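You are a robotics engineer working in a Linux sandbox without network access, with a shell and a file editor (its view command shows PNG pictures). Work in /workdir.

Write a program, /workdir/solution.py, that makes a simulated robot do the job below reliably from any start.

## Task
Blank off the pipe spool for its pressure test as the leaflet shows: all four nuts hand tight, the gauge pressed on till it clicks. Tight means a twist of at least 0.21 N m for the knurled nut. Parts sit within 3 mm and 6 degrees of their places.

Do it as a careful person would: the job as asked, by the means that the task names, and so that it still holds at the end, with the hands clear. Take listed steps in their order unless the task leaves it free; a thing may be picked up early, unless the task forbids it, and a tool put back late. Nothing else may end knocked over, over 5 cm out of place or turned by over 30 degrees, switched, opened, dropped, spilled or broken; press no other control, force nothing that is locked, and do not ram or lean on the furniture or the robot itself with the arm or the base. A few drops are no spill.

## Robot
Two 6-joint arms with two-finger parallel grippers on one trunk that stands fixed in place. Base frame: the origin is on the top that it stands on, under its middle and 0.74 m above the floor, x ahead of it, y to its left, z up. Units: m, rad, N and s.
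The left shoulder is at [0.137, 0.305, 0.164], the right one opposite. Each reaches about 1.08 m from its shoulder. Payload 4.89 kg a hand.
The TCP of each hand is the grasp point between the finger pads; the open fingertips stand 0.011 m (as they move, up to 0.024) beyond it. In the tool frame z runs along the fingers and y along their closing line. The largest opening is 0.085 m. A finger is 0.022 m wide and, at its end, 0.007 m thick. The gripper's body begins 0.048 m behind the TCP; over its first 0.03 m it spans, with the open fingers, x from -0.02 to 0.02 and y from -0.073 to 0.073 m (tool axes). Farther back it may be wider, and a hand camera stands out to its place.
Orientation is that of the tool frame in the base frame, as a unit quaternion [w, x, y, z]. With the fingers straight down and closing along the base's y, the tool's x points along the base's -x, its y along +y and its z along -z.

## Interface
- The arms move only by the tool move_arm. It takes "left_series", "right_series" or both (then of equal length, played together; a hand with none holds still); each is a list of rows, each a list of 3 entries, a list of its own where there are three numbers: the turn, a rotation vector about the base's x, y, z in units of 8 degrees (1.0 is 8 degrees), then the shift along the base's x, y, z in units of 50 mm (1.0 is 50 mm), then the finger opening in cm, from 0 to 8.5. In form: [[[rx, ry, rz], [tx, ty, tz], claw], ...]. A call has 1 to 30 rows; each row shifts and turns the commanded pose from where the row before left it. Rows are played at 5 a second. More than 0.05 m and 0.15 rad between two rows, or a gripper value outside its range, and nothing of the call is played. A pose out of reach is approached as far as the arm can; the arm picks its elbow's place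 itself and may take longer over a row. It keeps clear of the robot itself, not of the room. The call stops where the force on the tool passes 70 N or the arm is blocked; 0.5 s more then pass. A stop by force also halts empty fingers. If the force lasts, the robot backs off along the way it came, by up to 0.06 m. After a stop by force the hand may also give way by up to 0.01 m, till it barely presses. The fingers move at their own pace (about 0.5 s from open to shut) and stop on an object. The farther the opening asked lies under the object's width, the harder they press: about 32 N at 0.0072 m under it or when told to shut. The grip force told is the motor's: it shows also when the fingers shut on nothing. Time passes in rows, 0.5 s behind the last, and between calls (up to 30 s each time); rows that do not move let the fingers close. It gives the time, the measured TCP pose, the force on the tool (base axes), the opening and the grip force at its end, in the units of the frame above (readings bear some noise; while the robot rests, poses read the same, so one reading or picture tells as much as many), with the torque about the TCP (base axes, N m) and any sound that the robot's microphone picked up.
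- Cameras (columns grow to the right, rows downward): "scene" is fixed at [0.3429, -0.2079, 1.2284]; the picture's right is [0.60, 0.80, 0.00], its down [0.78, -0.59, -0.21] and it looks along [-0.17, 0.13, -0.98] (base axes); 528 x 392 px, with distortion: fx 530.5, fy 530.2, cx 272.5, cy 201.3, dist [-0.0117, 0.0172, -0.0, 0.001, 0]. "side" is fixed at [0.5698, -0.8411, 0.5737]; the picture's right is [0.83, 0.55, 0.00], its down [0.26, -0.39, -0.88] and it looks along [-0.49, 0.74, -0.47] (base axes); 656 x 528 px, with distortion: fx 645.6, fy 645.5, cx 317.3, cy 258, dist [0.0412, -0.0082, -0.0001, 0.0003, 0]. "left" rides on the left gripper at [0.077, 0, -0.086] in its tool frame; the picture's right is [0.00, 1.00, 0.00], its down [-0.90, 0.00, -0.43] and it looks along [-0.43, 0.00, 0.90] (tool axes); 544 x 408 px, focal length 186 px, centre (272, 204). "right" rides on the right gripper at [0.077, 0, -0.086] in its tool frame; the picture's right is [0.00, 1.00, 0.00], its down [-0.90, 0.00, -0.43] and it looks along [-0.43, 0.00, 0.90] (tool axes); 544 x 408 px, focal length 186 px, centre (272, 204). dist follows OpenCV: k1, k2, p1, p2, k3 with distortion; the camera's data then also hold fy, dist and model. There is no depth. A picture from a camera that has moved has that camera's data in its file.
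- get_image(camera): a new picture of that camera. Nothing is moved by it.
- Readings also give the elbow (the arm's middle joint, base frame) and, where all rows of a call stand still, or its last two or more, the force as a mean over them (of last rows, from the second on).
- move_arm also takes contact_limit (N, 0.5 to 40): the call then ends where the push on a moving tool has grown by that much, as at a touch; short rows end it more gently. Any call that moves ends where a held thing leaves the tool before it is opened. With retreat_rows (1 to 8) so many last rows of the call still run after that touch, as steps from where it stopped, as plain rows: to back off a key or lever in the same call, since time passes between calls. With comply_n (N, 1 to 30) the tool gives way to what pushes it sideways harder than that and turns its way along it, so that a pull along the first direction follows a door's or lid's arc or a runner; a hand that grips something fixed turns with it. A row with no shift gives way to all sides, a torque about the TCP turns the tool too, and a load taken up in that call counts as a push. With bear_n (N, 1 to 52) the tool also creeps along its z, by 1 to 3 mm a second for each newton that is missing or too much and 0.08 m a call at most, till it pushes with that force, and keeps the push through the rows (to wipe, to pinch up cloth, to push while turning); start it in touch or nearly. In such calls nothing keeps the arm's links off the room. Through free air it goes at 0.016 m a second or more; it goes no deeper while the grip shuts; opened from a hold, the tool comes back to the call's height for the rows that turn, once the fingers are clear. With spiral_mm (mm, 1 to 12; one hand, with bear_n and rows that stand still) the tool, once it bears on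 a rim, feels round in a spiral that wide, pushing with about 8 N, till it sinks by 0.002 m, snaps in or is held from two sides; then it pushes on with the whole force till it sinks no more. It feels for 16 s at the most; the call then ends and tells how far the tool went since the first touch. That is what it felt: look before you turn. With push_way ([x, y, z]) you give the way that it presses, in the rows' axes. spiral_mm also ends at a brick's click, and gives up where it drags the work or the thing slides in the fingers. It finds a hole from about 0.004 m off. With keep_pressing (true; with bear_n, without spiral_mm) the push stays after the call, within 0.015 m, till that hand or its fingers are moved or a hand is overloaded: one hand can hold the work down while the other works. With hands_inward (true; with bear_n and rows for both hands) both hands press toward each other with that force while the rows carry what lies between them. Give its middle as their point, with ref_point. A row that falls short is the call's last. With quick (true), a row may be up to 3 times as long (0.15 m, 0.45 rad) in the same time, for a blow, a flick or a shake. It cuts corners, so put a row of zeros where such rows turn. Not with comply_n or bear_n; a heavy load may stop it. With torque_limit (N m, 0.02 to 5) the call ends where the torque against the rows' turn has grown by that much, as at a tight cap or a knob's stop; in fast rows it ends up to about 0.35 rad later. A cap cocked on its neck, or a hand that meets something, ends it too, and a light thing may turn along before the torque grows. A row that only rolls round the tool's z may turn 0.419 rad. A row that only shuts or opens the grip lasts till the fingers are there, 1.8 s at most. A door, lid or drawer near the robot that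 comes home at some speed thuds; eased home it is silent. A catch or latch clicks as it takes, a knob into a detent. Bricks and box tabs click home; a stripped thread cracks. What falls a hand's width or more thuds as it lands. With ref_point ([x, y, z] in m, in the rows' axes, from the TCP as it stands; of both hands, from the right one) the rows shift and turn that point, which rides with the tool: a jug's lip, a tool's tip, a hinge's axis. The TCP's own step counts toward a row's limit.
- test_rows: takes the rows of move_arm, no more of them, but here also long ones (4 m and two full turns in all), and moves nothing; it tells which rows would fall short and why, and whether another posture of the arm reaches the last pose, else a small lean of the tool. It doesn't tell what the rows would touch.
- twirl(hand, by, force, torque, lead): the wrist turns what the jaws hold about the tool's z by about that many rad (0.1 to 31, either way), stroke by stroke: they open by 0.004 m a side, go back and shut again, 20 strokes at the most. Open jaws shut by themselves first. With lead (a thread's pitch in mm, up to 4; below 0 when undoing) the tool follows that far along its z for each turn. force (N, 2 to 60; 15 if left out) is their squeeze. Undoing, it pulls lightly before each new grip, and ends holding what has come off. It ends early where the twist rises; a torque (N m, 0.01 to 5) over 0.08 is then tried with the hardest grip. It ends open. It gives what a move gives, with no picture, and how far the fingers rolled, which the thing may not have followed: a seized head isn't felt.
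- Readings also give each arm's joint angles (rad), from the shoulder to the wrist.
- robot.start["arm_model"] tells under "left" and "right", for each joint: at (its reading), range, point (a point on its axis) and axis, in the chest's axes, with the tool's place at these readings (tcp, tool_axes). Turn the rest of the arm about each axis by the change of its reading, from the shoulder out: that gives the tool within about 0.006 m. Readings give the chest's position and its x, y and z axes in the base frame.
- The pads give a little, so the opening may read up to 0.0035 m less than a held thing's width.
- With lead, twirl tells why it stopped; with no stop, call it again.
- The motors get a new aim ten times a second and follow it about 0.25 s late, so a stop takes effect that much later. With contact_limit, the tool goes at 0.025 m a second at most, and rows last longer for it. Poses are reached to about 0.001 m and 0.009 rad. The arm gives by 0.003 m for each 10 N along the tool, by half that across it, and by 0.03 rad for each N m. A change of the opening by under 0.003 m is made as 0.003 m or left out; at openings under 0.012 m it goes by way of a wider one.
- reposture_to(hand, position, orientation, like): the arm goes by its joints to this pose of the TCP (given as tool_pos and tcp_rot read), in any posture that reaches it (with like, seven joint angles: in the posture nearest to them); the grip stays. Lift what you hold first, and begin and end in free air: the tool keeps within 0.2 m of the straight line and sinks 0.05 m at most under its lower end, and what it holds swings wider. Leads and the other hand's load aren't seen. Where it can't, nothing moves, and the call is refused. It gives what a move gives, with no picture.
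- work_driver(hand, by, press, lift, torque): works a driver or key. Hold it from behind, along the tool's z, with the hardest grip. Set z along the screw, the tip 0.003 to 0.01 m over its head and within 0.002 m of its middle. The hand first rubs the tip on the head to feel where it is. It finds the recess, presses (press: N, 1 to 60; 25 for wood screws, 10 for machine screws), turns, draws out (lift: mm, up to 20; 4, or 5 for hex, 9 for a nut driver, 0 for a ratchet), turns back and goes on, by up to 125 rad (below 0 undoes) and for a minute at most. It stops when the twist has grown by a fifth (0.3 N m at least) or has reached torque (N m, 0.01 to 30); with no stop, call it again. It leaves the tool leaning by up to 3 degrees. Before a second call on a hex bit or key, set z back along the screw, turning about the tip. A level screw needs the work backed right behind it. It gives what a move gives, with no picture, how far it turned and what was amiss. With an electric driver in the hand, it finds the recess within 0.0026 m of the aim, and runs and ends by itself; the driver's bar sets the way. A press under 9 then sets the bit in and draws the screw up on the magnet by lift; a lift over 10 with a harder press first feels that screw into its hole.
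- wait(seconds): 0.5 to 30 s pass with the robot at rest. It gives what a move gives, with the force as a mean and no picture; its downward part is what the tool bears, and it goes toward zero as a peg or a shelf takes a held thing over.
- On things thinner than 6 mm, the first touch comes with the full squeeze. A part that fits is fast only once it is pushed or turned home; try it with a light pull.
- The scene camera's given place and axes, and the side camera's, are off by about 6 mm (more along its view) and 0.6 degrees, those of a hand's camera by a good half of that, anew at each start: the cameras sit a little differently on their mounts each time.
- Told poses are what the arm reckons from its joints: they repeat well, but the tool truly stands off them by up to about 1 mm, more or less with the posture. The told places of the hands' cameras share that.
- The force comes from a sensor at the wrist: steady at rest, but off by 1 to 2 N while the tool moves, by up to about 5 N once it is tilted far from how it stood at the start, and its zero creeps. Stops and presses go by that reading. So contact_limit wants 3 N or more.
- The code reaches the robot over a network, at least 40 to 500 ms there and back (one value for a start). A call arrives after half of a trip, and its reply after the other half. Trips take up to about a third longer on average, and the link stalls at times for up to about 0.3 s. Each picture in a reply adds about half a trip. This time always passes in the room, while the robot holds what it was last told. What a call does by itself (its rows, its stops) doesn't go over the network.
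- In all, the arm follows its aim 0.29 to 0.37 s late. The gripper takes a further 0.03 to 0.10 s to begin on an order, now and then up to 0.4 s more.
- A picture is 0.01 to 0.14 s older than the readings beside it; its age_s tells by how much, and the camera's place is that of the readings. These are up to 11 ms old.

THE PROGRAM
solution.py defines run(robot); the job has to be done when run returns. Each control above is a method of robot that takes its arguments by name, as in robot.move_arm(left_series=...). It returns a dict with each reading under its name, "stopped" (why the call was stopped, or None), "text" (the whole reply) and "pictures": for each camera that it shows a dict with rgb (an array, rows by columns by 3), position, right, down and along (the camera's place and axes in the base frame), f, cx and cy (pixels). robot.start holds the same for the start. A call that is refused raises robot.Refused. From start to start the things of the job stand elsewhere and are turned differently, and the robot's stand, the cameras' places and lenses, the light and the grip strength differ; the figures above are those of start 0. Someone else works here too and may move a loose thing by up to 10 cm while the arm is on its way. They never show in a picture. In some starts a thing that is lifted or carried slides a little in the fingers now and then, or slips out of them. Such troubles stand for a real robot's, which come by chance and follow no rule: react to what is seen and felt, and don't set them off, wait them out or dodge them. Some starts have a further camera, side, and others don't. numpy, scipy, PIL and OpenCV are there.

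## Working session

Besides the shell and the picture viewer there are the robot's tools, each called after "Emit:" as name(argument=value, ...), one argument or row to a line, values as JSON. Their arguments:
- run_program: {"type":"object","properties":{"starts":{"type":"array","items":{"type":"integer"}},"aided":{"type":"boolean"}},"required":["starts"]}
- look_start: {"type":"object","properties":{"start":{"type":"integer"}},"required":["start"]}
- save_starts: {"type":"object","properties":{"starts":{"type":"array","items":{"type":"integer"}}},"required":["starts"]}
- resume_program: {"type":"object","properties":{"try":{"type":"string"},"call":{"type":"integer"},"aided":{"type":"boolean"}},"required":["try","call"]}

Start 0 reads:
clock: 0.0
left_tool_pos: [0.5429, 0.5818, 0.3844]
left_tcp_rot: [0.0, 0.0, 1.0, 0.001]
left_ft_force: [0.0, 0.0, 0.0]
left_ft_torque: [0.0, 0.0, 0.0]
left_finger_gap: 0.0853
left_grip_force: 0.2
left_joint angles: [-0.59, 0.002, 0.0, 1.473, 1.477, 1.571, -0.59]
left_elbow: [0.065, 0.415, 0.589]
right_tool_pos: [0.3844, 0.0559, 0.3198]
right_tcp_rot: [0.0, 0.0, 1.0, 0.0]
right_ft_force: [0.0, 0.0, 0.0]
right_ft_torque: [0.0, 0.0, 0.0]
right_finger_gap: 0.0853
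right_grip_force: 0.1
right_joint angles: [0.738, 0.162, 0.0, 1.464, 1.627, 1.571, 0.738]
right_elbow: [0.106, -0.3691, 0.583]
chest position: [0.0, -0.0, 0.1639]
chest axes: [[1.0, 0.0, 0.0], [0.0, 1.0, 0.0], [0.0, 0.0, 1.0]]
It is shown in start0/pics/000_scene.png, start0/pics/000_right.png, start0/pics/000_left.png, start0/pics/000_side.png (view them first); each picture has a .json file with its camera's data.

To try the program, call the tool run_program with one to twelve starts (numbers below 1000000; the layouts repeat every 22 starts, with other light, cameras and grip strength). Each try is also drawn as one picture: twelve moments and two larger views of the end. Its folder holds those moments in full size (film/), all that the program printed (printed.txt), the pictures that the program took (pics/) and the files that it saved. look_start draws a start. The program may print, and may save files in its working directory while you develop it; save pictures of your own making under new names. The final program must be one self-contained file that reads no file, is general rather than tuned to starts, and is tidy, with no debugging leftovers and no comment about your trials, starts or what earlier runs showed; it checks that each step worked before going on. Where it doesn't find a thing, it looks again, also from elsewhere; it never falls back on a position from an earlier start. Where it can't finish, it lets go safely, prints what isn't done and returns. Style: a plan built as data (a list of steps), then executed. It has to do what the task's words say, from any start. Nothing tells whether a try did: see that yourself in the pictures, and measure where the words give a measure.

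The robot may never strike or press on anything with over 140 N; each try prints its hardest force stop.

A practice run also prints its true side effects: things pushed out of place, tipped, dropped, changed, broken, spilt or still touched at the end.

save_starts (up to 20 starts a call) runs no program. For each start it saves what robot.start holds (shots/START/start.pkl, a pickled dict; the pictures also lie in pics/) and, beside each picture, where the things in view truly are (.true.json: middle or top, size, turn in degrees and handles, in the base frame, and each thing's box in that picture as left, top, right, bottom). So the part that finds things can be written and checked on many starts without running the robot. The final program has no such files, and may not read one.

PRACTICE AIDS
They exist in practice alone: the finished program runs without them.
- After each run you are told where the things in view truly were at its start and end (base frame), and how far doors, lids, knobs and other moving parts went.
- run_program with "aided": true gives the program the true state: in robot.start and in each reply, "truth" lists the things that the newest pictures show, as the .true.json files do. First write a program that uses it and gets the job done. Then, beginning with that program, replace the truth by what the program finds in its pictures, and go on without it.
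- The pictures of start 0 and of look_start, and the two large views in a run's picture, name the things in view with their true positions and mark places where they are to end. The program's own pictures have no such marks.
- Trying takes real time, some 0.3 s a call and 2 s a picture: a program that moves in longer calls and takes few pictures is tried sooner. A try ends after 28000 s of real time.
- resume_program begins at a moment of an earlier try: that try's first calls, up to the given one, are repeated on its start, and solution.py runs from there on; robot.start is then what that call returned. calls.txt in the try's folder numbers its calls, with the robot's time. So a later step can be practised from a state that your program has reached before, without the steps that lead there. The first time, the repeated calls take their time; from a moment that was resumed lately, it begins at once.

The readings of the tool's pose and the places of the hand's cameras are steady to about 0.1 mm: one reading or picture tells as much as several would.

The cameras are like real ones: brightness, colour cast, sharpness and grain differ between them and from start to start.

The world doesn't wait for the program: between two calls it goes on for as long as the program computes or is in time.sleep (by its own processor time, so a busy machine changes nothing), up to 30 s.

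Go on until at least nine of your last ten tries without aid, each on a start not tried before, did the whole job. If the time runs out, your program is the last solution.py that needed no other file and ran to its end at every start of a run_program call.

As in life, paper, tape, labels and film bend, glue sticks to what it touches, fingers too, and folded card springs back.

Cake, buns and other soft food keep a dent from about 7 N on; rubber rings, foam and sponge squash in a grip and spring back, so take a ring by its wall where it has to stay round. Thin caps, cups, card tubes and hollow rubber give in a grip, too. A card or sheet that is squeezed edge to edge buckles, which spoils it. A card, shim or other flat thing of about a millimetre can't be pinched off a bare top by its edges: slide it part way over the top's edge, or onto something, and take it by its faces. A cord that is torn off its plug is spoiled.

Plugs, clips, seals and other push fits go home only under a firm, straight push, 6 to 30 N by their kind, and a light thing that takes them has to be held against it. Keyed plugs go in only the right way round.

```bash
cd /workdir; ls -laR . | head -50; cat start0/pics/*.json; nproc; free -g; python3 -c "import cv2, scipy, numpy; print(cv2.__version__, scipy.__version__, numpy.__version__)"; python3 --version
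```

```text
.:
total 16
drwxr-xr-x  4 agent agent 4096 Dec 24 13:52 .
drwxr-xr-x 22 root  root  4096 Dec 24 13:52 ..
drwxr-xr-x  2 agent agent 4096 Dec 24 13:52 pics
drwxr-xr-x  3 agent agent 4096 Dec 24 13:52 start0

./pics:
total 8
drwxr-xr-x 2 agent agent 4096 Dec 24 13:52 .
drwxr-xr-x 4 agent agent 4096 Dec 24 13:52 ..

./start0:
total 12
drwxr-xr-x 3 agent agent 4096 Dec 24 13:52 .
drwxr-xr-x 4 agent agent 4096 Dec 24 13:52 ..
drwxr-xr-x 2 agent agent 4096 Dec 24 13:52 pics

./start0/pics:
total 1284
drwxr-xr-x 2 agent agent   4096 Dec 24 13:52 .
drwxr-xr-x 3 agent agent   4096 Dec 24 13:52 ..
-rw-r--r-- 1 agent agent    188 Jan  1  1970 000_left.json
-rw-r--r-- 1 agent agent 265335 Jan  1  1970 000_left.png
-rw-r--r-- 1 agent agent    196 Jan  1  1970 000_right.json
-rw-r--r-- 1 agent agent 275355 Jan  1  1970 000_right.png
-rw-r--r-- 1 agent agent    272 Jan  1  1970 000_scene.json
-rw-r--r-- 1 agent agent 296029 Jan  1  1970 000_scene.png
-rw-r--r-- 1 agent agent    277 Jan  1  1970 000_side.json
-rw-r--r-- 1 agent agent 446374 Jan  1  1970 000_side.png
{"position": [0.4663, 0.5817, 0.4709], "right": [-0.0003, 1.0, 0.0], "down": [0.9028, 0.0003, 0.43], "along": [0.43, 0.0002, -0.9028], "f": 186.1, "cx": 272.0, "cy": 204.0, "age_s": 0.039}{"position": [0.3079, 0.0565, 0.4061], "right": [-0.0003, 1.0, -0.001], "down": [0.9032, 0.0007, 0.4295], "along": [0.4295, -0.0008, -0.9032], "f": 186.1, "cx": 272.0, "cy": 204.0, "age_s": 0.027}{"position": [0.3429, -0.2079, 1.2284], "right": [0.5991, 0.8007, 0.0], "down": [0.7823, -0.5854, -0.213], "along": [-0.1705, 0.1276, -0.9771], "f": 530.5, "cx": 272.5, "cy": 201.3, "fy": 530.2, "dist": [-0.0117, 0.0172, -0.0, 0.001, 0], "model": "radial", "age_s": 0.038}{"position": [0.5698, -0.8411, 0.5737], "right": [0.8343, 0.5512,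 0.0], "down": [0.2572, -0.3893, -0.8844], "along": [-0.4875, 0.7379, -0.4666], "f": 645.6, "cx": 317.3, "cy": 258.0, "fy": 645.5, "dist": [0.0412, -0.0082, -0.0001, 0.0003, 0], "model": "radial", "age_s": 0.017}2
               total        used        free      shared  buff/cache   available
Mem:               3           0           3           0           0           3
Swap:              0           0           0
4.12.0 1.16.1 2.3.5
Python 3.13.15
```

View /workdir/start0/pics/000_scene.png

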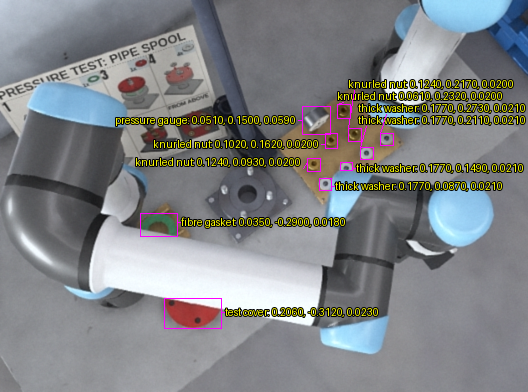

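View /workdir/start0/pics/000_right.png

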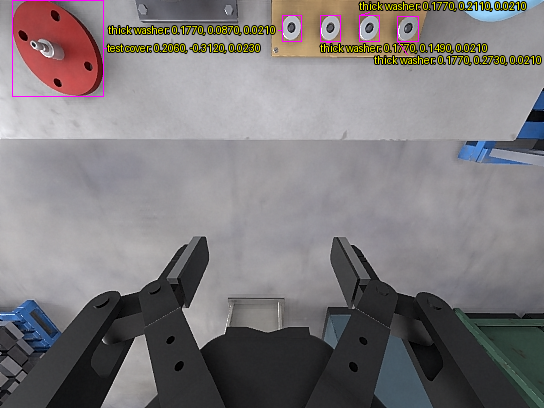

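View /workdir/start0/pics/000_left.png

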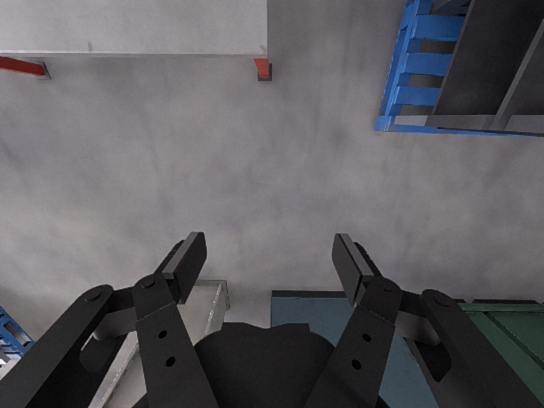

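View /workdir/start0/pics/000_side.png

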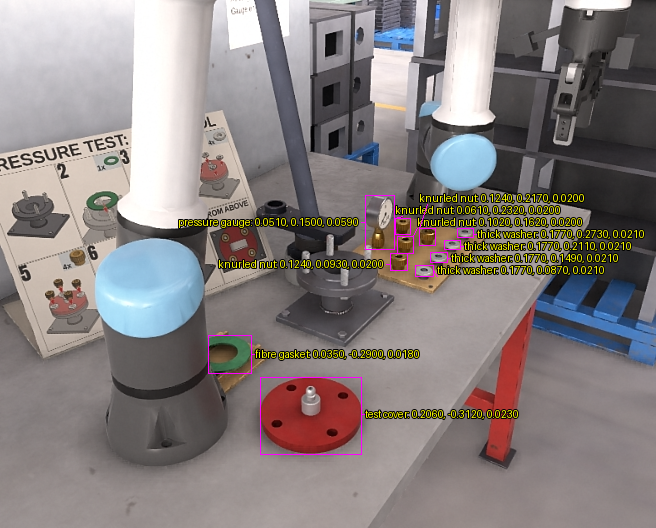

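Emit:
save_starts(
  starts=[0,1,2,3,4,5,6,7,8,9,10,11,12,13,14,15,16,17,18,19],
)

```text
shots/0: start.pkl, pics/000_scene.true.json, pics/000_right.true.json, pics/000_left.true.json, pics/000_side.true.json
shots/1: start.pkl, pics/000_scene.true.json, pics/000_right.true.json, pics/000_left.true.json, pics/000_side.true.json
shots/2: start.pkl, pics/000_scene.true.json, pics/000_right.true.json, pics/000_left.true.json, pics/000_side.true.json
shots/3: start.pkl, pics/000_scene.true.json, pics/000_right.true.json, pics/000_left.true.json, pics/000_side.true.json
shots/4: start.pkl, pics/000_scene.true.json, pics/000_right.true.json, pics/000_left.true.json, pics/000_side.true.json
shots/5: start.pkl, pics/000_scene.true.json, pics/000_right.true.json, pics/000_left.true.json, pics/000_side.true.json
shots/6: start.pkl, pics/000_scene.true.json, pics/000_right.true.json, pics/000_left.true.json, pics/000_side.true.json
shots/7: start.pkl, pics/000_scene.true.json, pics/000_right.true.json, pics/000_left.true.json, pics/000_side.true.json
shots/8: start.pkl, pics/000_scene.true.json, pics/000_right.true.json, pics/000_left.true.json, pics/000_side.true.json
shots/9: start.pkl, pics/000_scene.true.json, pics/000_right.true.json, pics/000_left.true.json, pics/000_side.true.json
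shots/10: start.pkl, pics/000_scene.true.json, pics/000_right.true.json, pics/000_left.true.json, pics/000_side.true.json
shots/11: start.pkl, pics/000_scene.true.json, pics/000_right.true.json, pics/000_left.true.json, pics/000_side.true.json
shots/12: start.pkl, pics/000_scene.true.json, pics/000_right.true.json, pics/000_left.true.json, pics/000_side.true.json
shots/13: start.pkl, pics/000_scene.true.json, pics/000_right.true.json, pics/000_left.true.json, pics/000_side.true.json
shots/14: start.pkl, pics/000_scene.true.json, pics/000_right.true.json, pics/000_left.true.json, pics/000_side.true.json
shots/15: start.pkl, pics/000_scene.true.json, pics/000_right.true.json, pics/000_left.true.json, pics/000_side.true.json
shots/16: start.pkl, pics/000_scene.true.json, pics/000_right.true.json, pics/000_left.true.json, pics/000_side.true.json
shots/17: start.pkl, pics/000_scene.true.json, pics/000_right.true.json, pics/000_left.true.json, pics/000_side.true.json
shots/18: start.pkl, pics/000_scene.true.json, pics/000_right.true.json, pics/000_left.true.json, pics/000_side.true.json
shots/19: start.pkl, pics/000_scene.true.json, pics/000_right.true.json, pics/000_left.true.json, pics/000_side.true.json
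```

Emit:
save_starts(
  starts=[20,21],
)

```text
shots/20: start.pkl, pics/000_scene.true.json, pics/000_right.true.json, pics/000_left.true.json, pics/000_side.true.json
shots/21: start.pkl, pics/000_scene.true.json, pics/000_right.true.json, pics/000_left.true.json, pics/000_side.true.json
```

```bash
cd /workdir; ls shots/0 shots/0/pics; for f in shots/0/pics/*.true.json; do echo $f; cat $f; echo; done; python3 -c "
import pickle
s=pickle.load(open('shots/0/start.pkl','rb'))
for k,v in s.items():
    if k=='pictures':
        for c,p in v.items(): print(c,{a:(b.shape if hasattr(b,'shape') and b.ndim==3 else b) for a,b in p.items()})
    else: print(k,repr(v))
"
```

```text
shots/0:
pics
start.pkl

shots/0/pics:
000_left.json
000_left.png
000_left.true.json
000_right.json
000_right.png
000_right.true.json
000_scene.json
000_scene.png
000_scene.true.json
000_side.json
000_side.png
000_side.true.json
shots/0/pics/000_left.true.json
{"time_s": 0.0, "things": [{"name": "fibre gasket", "centre": [0.035, -0.29, 0.018], "size": [0.086, 0.086, 0.003], "yaw": 90.0, "tilt": 0, "foot_top_z": [0.016, 0.019]}, {"name": "test cover", "centre": [0.206, -0.312, 0.023], "size": [0.13, 0.13, 0.046], "yaw": 111.0, "tilt": 0, "foot_top_z": [0.0, 0.046]}, {"name": "thick washer", "centre": [0.177, 0.087, 0.021], "size": [0.03, 0.03, 0.005], "yaw": 90.0, "tilt": 0, "foot_top_z": [0.018, 0.023]}, {"name": "thick washer", "centre": [0.177, 0.149, 0.021], "size": [0.03, 0.03, 0.005], "yaw": 90.0, "tilt": 0, "foot_top_z": [0.018, 0.023]}, {"name": "thick washer", "centre": [0.177, 0.211, 0.021], "size": [0.03, 0.03, 0.005], "yaw": 90.0, "tilt": 0, "foot_top_z": [0.018, 0.023]}, {"name": "thick washer", "centre": [0.177, 0.273, 0.021], "size": [0.03, 0.03, 0.005], "yaw": 90.0, "tilt": 0, "foot_top_z":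 [0.018, 0.023]}, {"name": "knurled nut", "centre": [0.124, 0.093, 0.02], "size": [0.03, 0.03, 0.024], "yaw": 81.0, "tilt": 0, "foot_top_z": [0.008, 0.032]}, {"name": "knurled nut", "centre": [0.102, 0.162, 0.02], "size": [0.03, 0.03, 0.024], "yaw": 101.0, "tilt": 0, "foot_top_z": [0.008, 0.032]}, {"name": "knurled nut", "centre": [0.061, 0.232, 0.02], "size": [0.03, 0.03, 0.024], "yaw": 86.0, "tilt": 0, "foot_top_z": [0.008, 0.032]}, {"name": "knurled nut", "centre": [0.124, 0.217, 0.02], "size": [0.03, 0.03, 0.024], "yaw": 63.0, "tilt": 0, "foot_top_z": [0.008, 0.032]}, {"name": "pressure gauge", "centre": [0.051, 0.15, 0.059], "size": [0.063, 0.028, 0.102], "yaw": 90.0, "tilt": 0, "foot_top_z": [0.008, 0.111]}]}
shots/0/pics/000_right.true.json
{"time_s": 0.0, "things": [{"name": "fibre gasket", "centre": [0.035, -0.29, 0.018], "size": [0.086, 0.086, 0.003], "yaw": 90.0, "tilt": 0, "foot_top_z": [0.016, 0.019]}, {"name": "test cover", "centre": [0.206, -0.312, 0.023], "size": [0.13, 0.13, 0.046], "yaw": 111.0, "tilt": 0, "foot_top_z": [0.0, 0.046], "box": [12, 0, 103, 96]}, {"name": "thick washer", "centre": [0.177, 0.087, 0.021], "size": [0.03, 0.03, 0.005], "yaw": 90.0, "tilt": 0, "foot_top_z": [0.018, 0.023], "box": [282, 15, 301, 41]}, {"name": "thick washer", "centre": [0.177, 0.149, 0.021], "size": [0.03, 0.03, 0.005], "yaw": 90.0, "tilt": 0, "foot_top_z": [0.018, 0.023], "box": [320, 15, 340, 41]}, {"name": "thick washer", "centre": [0.177, 0.211, 0.021], "size": [0.03, 0.03, 0.005], "yaw": 90.0, "tilt": 0, "foot_top_z": [0.018, 0.023], "box": [359, 15, 379, 41]}, {"name": "thick washer", "centre": [0.177, 0.273, 0.021], "size": [0.03, 0.03, 0.005], "yaw": 90.0, "tilt": 0, "foot_top_z": [0.018, 0.023], "box": [397, 16, 418, 41]}, {"name": "knurled nut", "centre":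 [0.124, 0.093, 0.02], "size": [0.03, 0.03, 0.024], "yaw": 81.0, "tilt": 0, "foot_top_z": [0.008, 0.032]}, {"name": "knurled nut", "centre": [0.102, 0.162, 0.02], "size": [0.03, 0.03, 0.024], "yaw": 101.0, "tilt": 0, "foot_top_z": [0.008, 0.032]}, {"name": "knurled nut", "centre": [0.061, 0.232, 0.02], "size": [0.03, 0.03, 0.024], "yaw": 86.0, "tilt": 0, "foot_top_z": [0.008, 0.032]}, {"name": "knurled nut", "centre": [0.124, 0.217, 0.02], "size": [0.03, 0.03, 0.024], "yaw": 63.0, "tilt": 0, "foot_top_z": [0.008, 0.032]}, {"name": "pressure gauge", "centre": [0.051, 0.15, 0.059], "size": [0.063, 0.028, 0.102], "yaw": 90.0, "tilt": 0, "foot_top_z": [0.008, 0.111]}]}
shots/0/pics/000_scene.true.json
{"time_s": 0.0, "things": [{"name": "fibre gasket", "centre": [0.035, -0.29, 0.018], "size": [0.086, 0.086, 0.003], "yaw": 90.0, "tilt": 0, "foot_top_z": [0.016, 0.019], "box": [140, 213, 177, 236]}, {"name": "test cover", "centre": [0.206, -0.312, 0.023], "size": [0.13, 0.13, 0.046], "yaw": 111.0, "tilt": 0, "foot_top_z": [0.0, 0.046], "box": [164, 298, 221, 328]}, {"name": "thick washer", "centre": [0.177, 0.087, 0.021], "size": [0.03, 0.03, 0.005], "yaw": 90.0, "tilt": 0, "foot_top_z": [0.018, 0.023], "box": [319, 178, 331, 190]}, {"name": "thick washer", "centre": [0.177, 0.149, 0.021], "size": [0.03, 0.03, 0.005], "yaw": 90.0, "tilt": 0, "foot_top_z": [0.018, 0.023], "box": [340, 162, 352, 170]}, {"name": "thick washer", "centre": [0.177, 0.211, 0.021], "size": [0.03, 0.03, 0.005], "yaw": 90.0, "tilt": 0, "foot_top_z": [0.018, 0.023], "box": [360, 147, 373, 159]}, {"name": "thick washer", "centre": [0.177, 0.273, 0.021], "size": [0.03, 0.03, 0.005], "yaw": 90.0, "tilt": 0, "foot_top_z": [0.018, 0.023], "box": [380, 133, 393, 145]}, {"name": "knurled nut", "centre": [0.124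, 0.093, 0.02], "size": [0.03, 0.03, 0.024], "yaw": 81.0, "tilt": 0, "foot_top_z": [0.008, 0.032], "box": [307, 158, 320, 171]}, {"name": "knurled nut", "centre": [0.102, 0.162, 0.02], "size": [0.03, 0.03, 0.024], "yaw": 101.0, "tilt": 0, "foot_top_z": [0.008, 0.032], "box": [325, 133, 337, 148]}, {"name": "knurled nut", "centre": [0.061, 0.232, 0.02], "size": [0.03, 0.03, 0.024], "yaw": 86.0, "tilt": 0, "foot_top_z": [0.008, 0.032], "box": [337, 104, 350, 118]}, {"name": "knurled nut", "centre": [0.124, 0.217, 0.02], "size": [0.03, 0.03, 0.024], "yaw": 63.0, "tilt": 0, "foot_top_z": [0.008, 0.032], "box": [348, 128, 361, 141]}, {"name": "pressure gauge", "centre": [0.051, 0.15, 0.059], "size": [0.063, 0.028, 0.102], "yaw": 90.0, "tilt": 0, "foot_top_z": [0.008, 0.111], "box": [302, 106, 330, 134]}]}
shots/0/pics/000_side.true.json
{"time_s": 0.0, "things": [{"name": "fibre gasket", "centre": [0.035, -0.29, 0.018], "size": [0.086, 0.086, 0.003], "yaw": 90.0, "tilt": 0, "foot_top_z": [0.016, 0.019], "box": [208, 335, 251, 373]}, {"name": "test cover", "centre": [0.206, -0.312, 0.023], "size": [0.13, 0.13, 0.046], "yaw": 111.0, "tilt": 0, "foot_top_z": [0.0, 0.046], "box": [260, 377, 361, 454]}, {"name": "thick washer", "centre": [0.177, 0.087, 0.021], "size": [0.03, 0.03, 0.005], "yaw": 90.0, "tilt": 0, "foot_top_z": [0.018, 0.023], "box": [415, 265, 433, 276]}, {"name": "thick washer", "centre": [0.177, 0.149, 0.021], "size": [0.03, 0.03, 0.005], "yaw": 90.0, "tilt": 0, "foot_top_z": [0.018, 0.023], "box": [430, 252, 447, 262]}, {"name": "thick washer", "centre": [0.177, 0.211, 0.021], "size": [0.03, 0.03, 0.005], "yaw": 90.0, "tilt": 0, "foot_top_z": [0.018, 0.023], "box": [444, 240, 460, 249]}, {"name": "thick washer", "centre": [0.177, 0.273, 0.021], "size": [0.03, 0.03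, 0.005], "yaw": 90.0, "tilt": 0, "foot_top_z": [0.018, 0.023], "box": [457, 228, 473, 237]}, {"name": "knurled nut", "centre": [0.124, 0.093, 0.02], "size": [0.03, 0.03, 0.024], "yaw": 81.0, "tilt": 0, "foot_top_z": [0.008, 0.032], "box": [390, 253, 407, 270]}, {"name": "knurled nut", "centre": [0.102, 0.162, 0.02], "size": [0.03, 0.03, 0.024], "yaw": 101.0, "tilt": 0, "foot_top_z": [0.008, 0.032], "box": [397, 236, 413, 253]}, {"name": "knurled nut", "centre": [0.061, 0.232, 0.02], "size": [0.03, 0.03, 0.024], "yaw": 86.0, "tilt": 0, "foot_top_z": [0.008, 0.032], "box": [395, 218, 410, 234]}, {"name": "knurled nut", "centre": [0.124, 0.217, 0.02], "size": [0.03, 0.03, 0.024], "yaw": 63.0, "tilt": 0, "foot_top_z": [0.008, 0.032], "box": [419, 228, 435, 245]}, {"name": "pressure gauge", "centre": [0.051, 0.15, 0.059], "size": [0.063, 0.028, 0.102], "yaw": 90.0, "tilt": 0, "foot_top_z": [0.008, 0.111], "box": [365, 195, 394, 249]}]}
stopped None
text 'clock: 0.0\nleft_tool_pos: [0.5429, 0.5818, 0.3844]\nleft_tcp_rot: [0.0, 0.0, 1.0, 0.001]\nleft_ft_force: [0.0, 0.0, 0.0]\nleft_ft_torque: [0.0, 0.0, 0.0]\nleft_finger_gap: 0.0853\nleft_grip_force: 0.2\nleft_joint angles: [-0.59, 0.002, 0.0, 1.473, 1.477, 1.571, -0.59]\nleft_elbow: [0.065, 0.415, 0.589]\nright_tool_pos: [0.3844, 0.0559, 0.3198]\nright_tcp_rot: [0.0, 0.0, 1.0, 0.0]\nright_ft_force: [0.0, 0.0, 0.0]\nright_ft_torque: [0.0, 0.0, 0.0]\nright_finger_gap: 0.0853\nright_grip_force: 0.1\nright_joint angles: [0.738, 0.162, 0.0, 1.464, 1.627, 1.571, 0.738]\nright_elbow: [0.106, -0.3691, 0.583]\nchest position: [0.0, -0.0, 0.1639]\nchest axes: [[1.0, 0.0, 0.0], [0.0, 1.0, 0.0], [0.0, 0.0, 1.0]]'
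clock 0.0
left_tool_pos [0.5429, 0.5818, 0.3844]
left_tcp_rot [0.0, 0.0, 1.0, 0.001]
left_ft_force [0.0, 0.0, 0.0]
left_ft_torque [0.0, 0.0, 0.0]
left_finger_gap 0.0853
left_grip_force 0.2
left_joint angles [-0.59, 0.002, 0.0, 1.473, 1.477, 1.571, -0.59]
left_elbow [0.065, 0.415, 0.589]
right_tool_pos [0.3844, 0.0559, 0.3198]
right_tcp_rot [0.0, 0.0, 1.0, 0.0]
right_ft_force [0.0, 0.0, 0.0]
right_ft_torque [0.0, 0.0, 0.0]
right_finger_gap 0.0853
right_grip_force 0.1
right_joint angles [0.738, 0.162, 0.0, 1.464, 1.627, 1.571, 0.738]
right_elbow [0.106, -0.3691, 0.583]
chest position [0.0, -0.0, 0.1639]
chest axes [[1.0, 0.0, 0.0], [0.0, 1.0, 0.0], [0.0, 0.0, 1.0]]
scene {'position': array([ 0.3429, -0.2079,  1.2284]), 'right': array([0.5991, 0.8007, 0.    ]), 'down': array([ 0.7823, -0.5854, -0.213 ]), 'along': array([-0.1705,  0.1276, -0.9771]), 'f': 530.5, 'cx': 272.5, 'cy': 201.3, 'fy': 530.2, 'dist': array([-0.0117,  0.0172, -0.    ,  0.001 ,  0.    ]), 'model': 'radial', 'age_s': 0.038, 'rgb': (392, 528, 3)}
right {'position': array([0.3079, 0.0565, 0.4061]), 'right': array([-3.e-04,  1.e+00, -1.e-03]), 'down': array([9.032e-01, 7.000e-04, 4.295e-01]), 'along': array([ 4.295e-01, -8.000e-04, -9.032e-01]), 'f': 186.1, 'cx': 272.0, 'cy': 204.0, 'age_s': 0.027, 'rgb': (408, 544, 3)}
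left {'position': array([0.4663, 0.5817, 0.4709]), 'right': array([-3.e-04,  1.e+00,  0.e+00]), 'down': array([9.028e-01, 3.000e-04, 4.300e-01]), 'along': array([ 4.300e-01,  2.000e-04, -9.028e-01]), 'f': 186.1, 'cx': 272.0, 'cy': 204.0, 'age_s': 0.039, 'rgb': (408, 544, 3)}
side {'position': array([ 0.5698, -0.8411,  0.5737]), 'right': array([0.8343, 0.5512, 0.    ]), 'down': array([ 0.2572, -0.3893, -0.8844]), 'along': array([-0.4875,  0.7379, -0.4666]), 'f': 645.6, 'cx': 317.3, 'cy': 258.0, 'fy': 645.5, 'dist': array([ 0.0412, -0.0082, -0.0001,  0.0003,  0.    ]), 'model': 'radial', 'age_s': 0.017, 'rgb': (528, 656, 3)}
arm_model {'left': {'at': [-0.5894, 0.00227, 0.0, 1.47288, 1.47585, 1.57149, -0.58922], 'range': [[-2.96706, 2.96706], [-1.65806, 1.95477], [0.0, 0.0], [0.03491, 2.86234], [-1.15192, 4.76475], [-2.96706, 2.96706], [-3.05433, 3.05433]], 'point': [[0.06, 0.42, 0.0], [0.1367, 0.3053, 0.0], [0.1367, 0.3053, 0.0], [0.0647, 0.4147, 0.425], [0.3891, 0.6316, 0.4625], [0.4597, 0.526, 0.4625], [0.5428, 0.5817, 0.3625]], 'axis': [[0.0, 0.0, -1.0], [-0.5558, 0.8313, 0.0], [0.0, 0.0, 0.0], [-0.5558, 0.8313, 0.0], [0.5558, -0.8313, 0.0], [0.8313, 0.5558, 0.0007], [-0.0002, -0.0009, 1.0]], 'slides': [False, False, False, False, False, False, False], 'tcp': [0.5428, 0.5818, 0.2205], 'tool_axes': [[-1.0, -0.0002, -0.0002], [-0.0002, 1.0, 0.0009], [0.0002, 0.0009, -1.0]]}, 'right': {'at': [0.73775, 0.16249, 0.0, 1.46363, 1.62577, 1.57062, 0.7374], 'range': [[-2.96706, 2.96706], [-1.65806, 1.95477], [0.0, 0.0], [0.03491, 2.86234], [-1.15192, 4.76475], [-2.96706, 2.96706], [-3.05433, 3.05433]], 'point': [[0.06, -0.42, 0.0], [-0.0328, -0.3179, 0.0], [-0.0328, -0.3179, 0.0], [0.1062, -0.3686, 0.4194], [0.3958, -0.1053, 0.3978], [0.3104, -0.0113, 0.3978], [0.3844, 0.0559, 0.2977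]], 'axis': [[0.0, 0.0, 1.0], [-0.6726, 0.74, 0.0], [0.0, 0.0, 0.0], [-0.6726, 0.74, 0.0], [0.6726, -0.74, 0.0], [-0.74, -0.6726, 0.0003], [-0.0004, 0.0, -1.0]], 'slides': [False, False, False, False, False, False, False], 'tcp': [0.3843, 0.0559, 0.1557], 'tool_axes': [[-1.0, -0.0003, 0.0004], [-0.0003, 1.0, 0.0], [-0.0004, 0.0, -1.0]]}}
```

```bash
cd /workdir; cat > montage.py <<'E'
import sys, cv2, numpy as np
def montage(ims, cols, labels=None):
    h=max(i.shape[0] for i in ims); w=max(i.shape[1] for i in ims)
    rows=(len(ims)+cols-1)//cols
    M=np.zeros((rows*h,cols*w,3),np.uint8)
    for k,i in enumerate(ims):
        i=i.copy()
        if labels: cv2.putText(i,str(labels[k]),(5,18),0,0.6,(0,255,255),2)
        M[(k//cols)*h:(k//cols)*h+i.shape[0],(k%cols)*w:(k%cols)*w+i.shape[1]]=i
    return M
if __name__=='__main__':
    out=sys.argv[1]; cols=int(sys.argv[2]); fs=sys.argv[3:]
    cv2.imwrite(out,montage([cv2.imread(f) for f in fs],cols,[f[-30:] for f in fs]))
E
mkdir -p v; python3 - <<'E'
import cv2,pickle
from montage import montage
for cam in ['scene','side']:
  for g in range(0,22,12 if cam=='scene' else 6):
    ims=[];l=[]
    for s in range(g,min(22,g+(12 if cam=='scene' else 6))):
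        st=pickle.load(open(f'shots/{s}/start.pkl','rb'))
        if cam in st['pictures']:
            ims.append(st['pictures'][cam]['rgb'][:,:,::-1]);l.append(s)
    cv2.imwrite(f'v/{cam}{g}.png',montage(ims,3 ,l))
import json
for s in range(22):
    st=pickle.load(open(f'shots/{s}/start.pkl','rb'))
    print(s,st['left_tool_pos'],st['right_tool_pos'],st['chest position'],st['arm_model']['left']['point'][0],{c:(p['rgb'].shape[:2],p['f']) for c,p in st['pictures'].items()})
    t=json.load(open(f'shots/{s}/pics/000_scene.true.json'))['things']
    print('    ',[(x['name'].split()[1][:4],x['centre'][0],x['centre'][1],x['yaw']) for x in t])
    print('    ',{x['name'].split()[1][:4]:(x['size'],x['foot_top_z']) for x in t})
E
```

```text
0 [0.5429, 0.5818, 0.3844] [0.3844, 0.0559, 0.3198] [0.0, -0.0, 0.1639] [0.06, 0.42, 0.0] {'scene': ((392, 528), 530.5), 'right': ((408, 544), 186.1), 'left': ((408, 544), 186.1), 'side': ((528, 656), 645.6)}
     [('gask', 0.035, -0.29, 90.0), ('cove', 0.206, -0.312, 111.0), ('wash', 0.177, 0.087, 90.0), ('wash', 0.177, 0.149, 90.0), ('wash', 0.177, 0.211, 90.0), ('wash', 0.177, 0.273, 90.0), ('nut', 0.124, 0.093, 81.0), ('nut', 0.102, 0.162, 101.0), ('nut', 0.061, 0.232, 86.0), ('nut', 0.124, 0.217, 63.0), ('gaug', 0.051, 0.15, 90.0)]
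     {'gask': ([0.086, 0.086, 0.003], [0.016, 0.019]), 'cove': ([0.13, 0.13, 0.046], [0.0, 0.046]), 'wash': ([0.03, 0.03, 0.005], [0.018, 0.023]), 'nut': ([0.03, 0.03, 0.024], [0.008, 0.032]), 'gaug': ([0.063, 0.028, 0.102], [0.008, 0.111])}
1 [0.4742, 0.0219, 0.3888] [0.5505, -0.4775, 0.3943] [0.0002, 0.0001, 0.164] [0.06, 0.42, 0.0] {'scene': ((392, 528), 530.5), 'right': ((408, 544), 186.1), 'left': ((408, 544), 186.1), 'side': ((528, 656), 607.0)}Traceback (most recent call last):
  File "<stdin>", line 16, in <module>
IndexError: list index out of range
```

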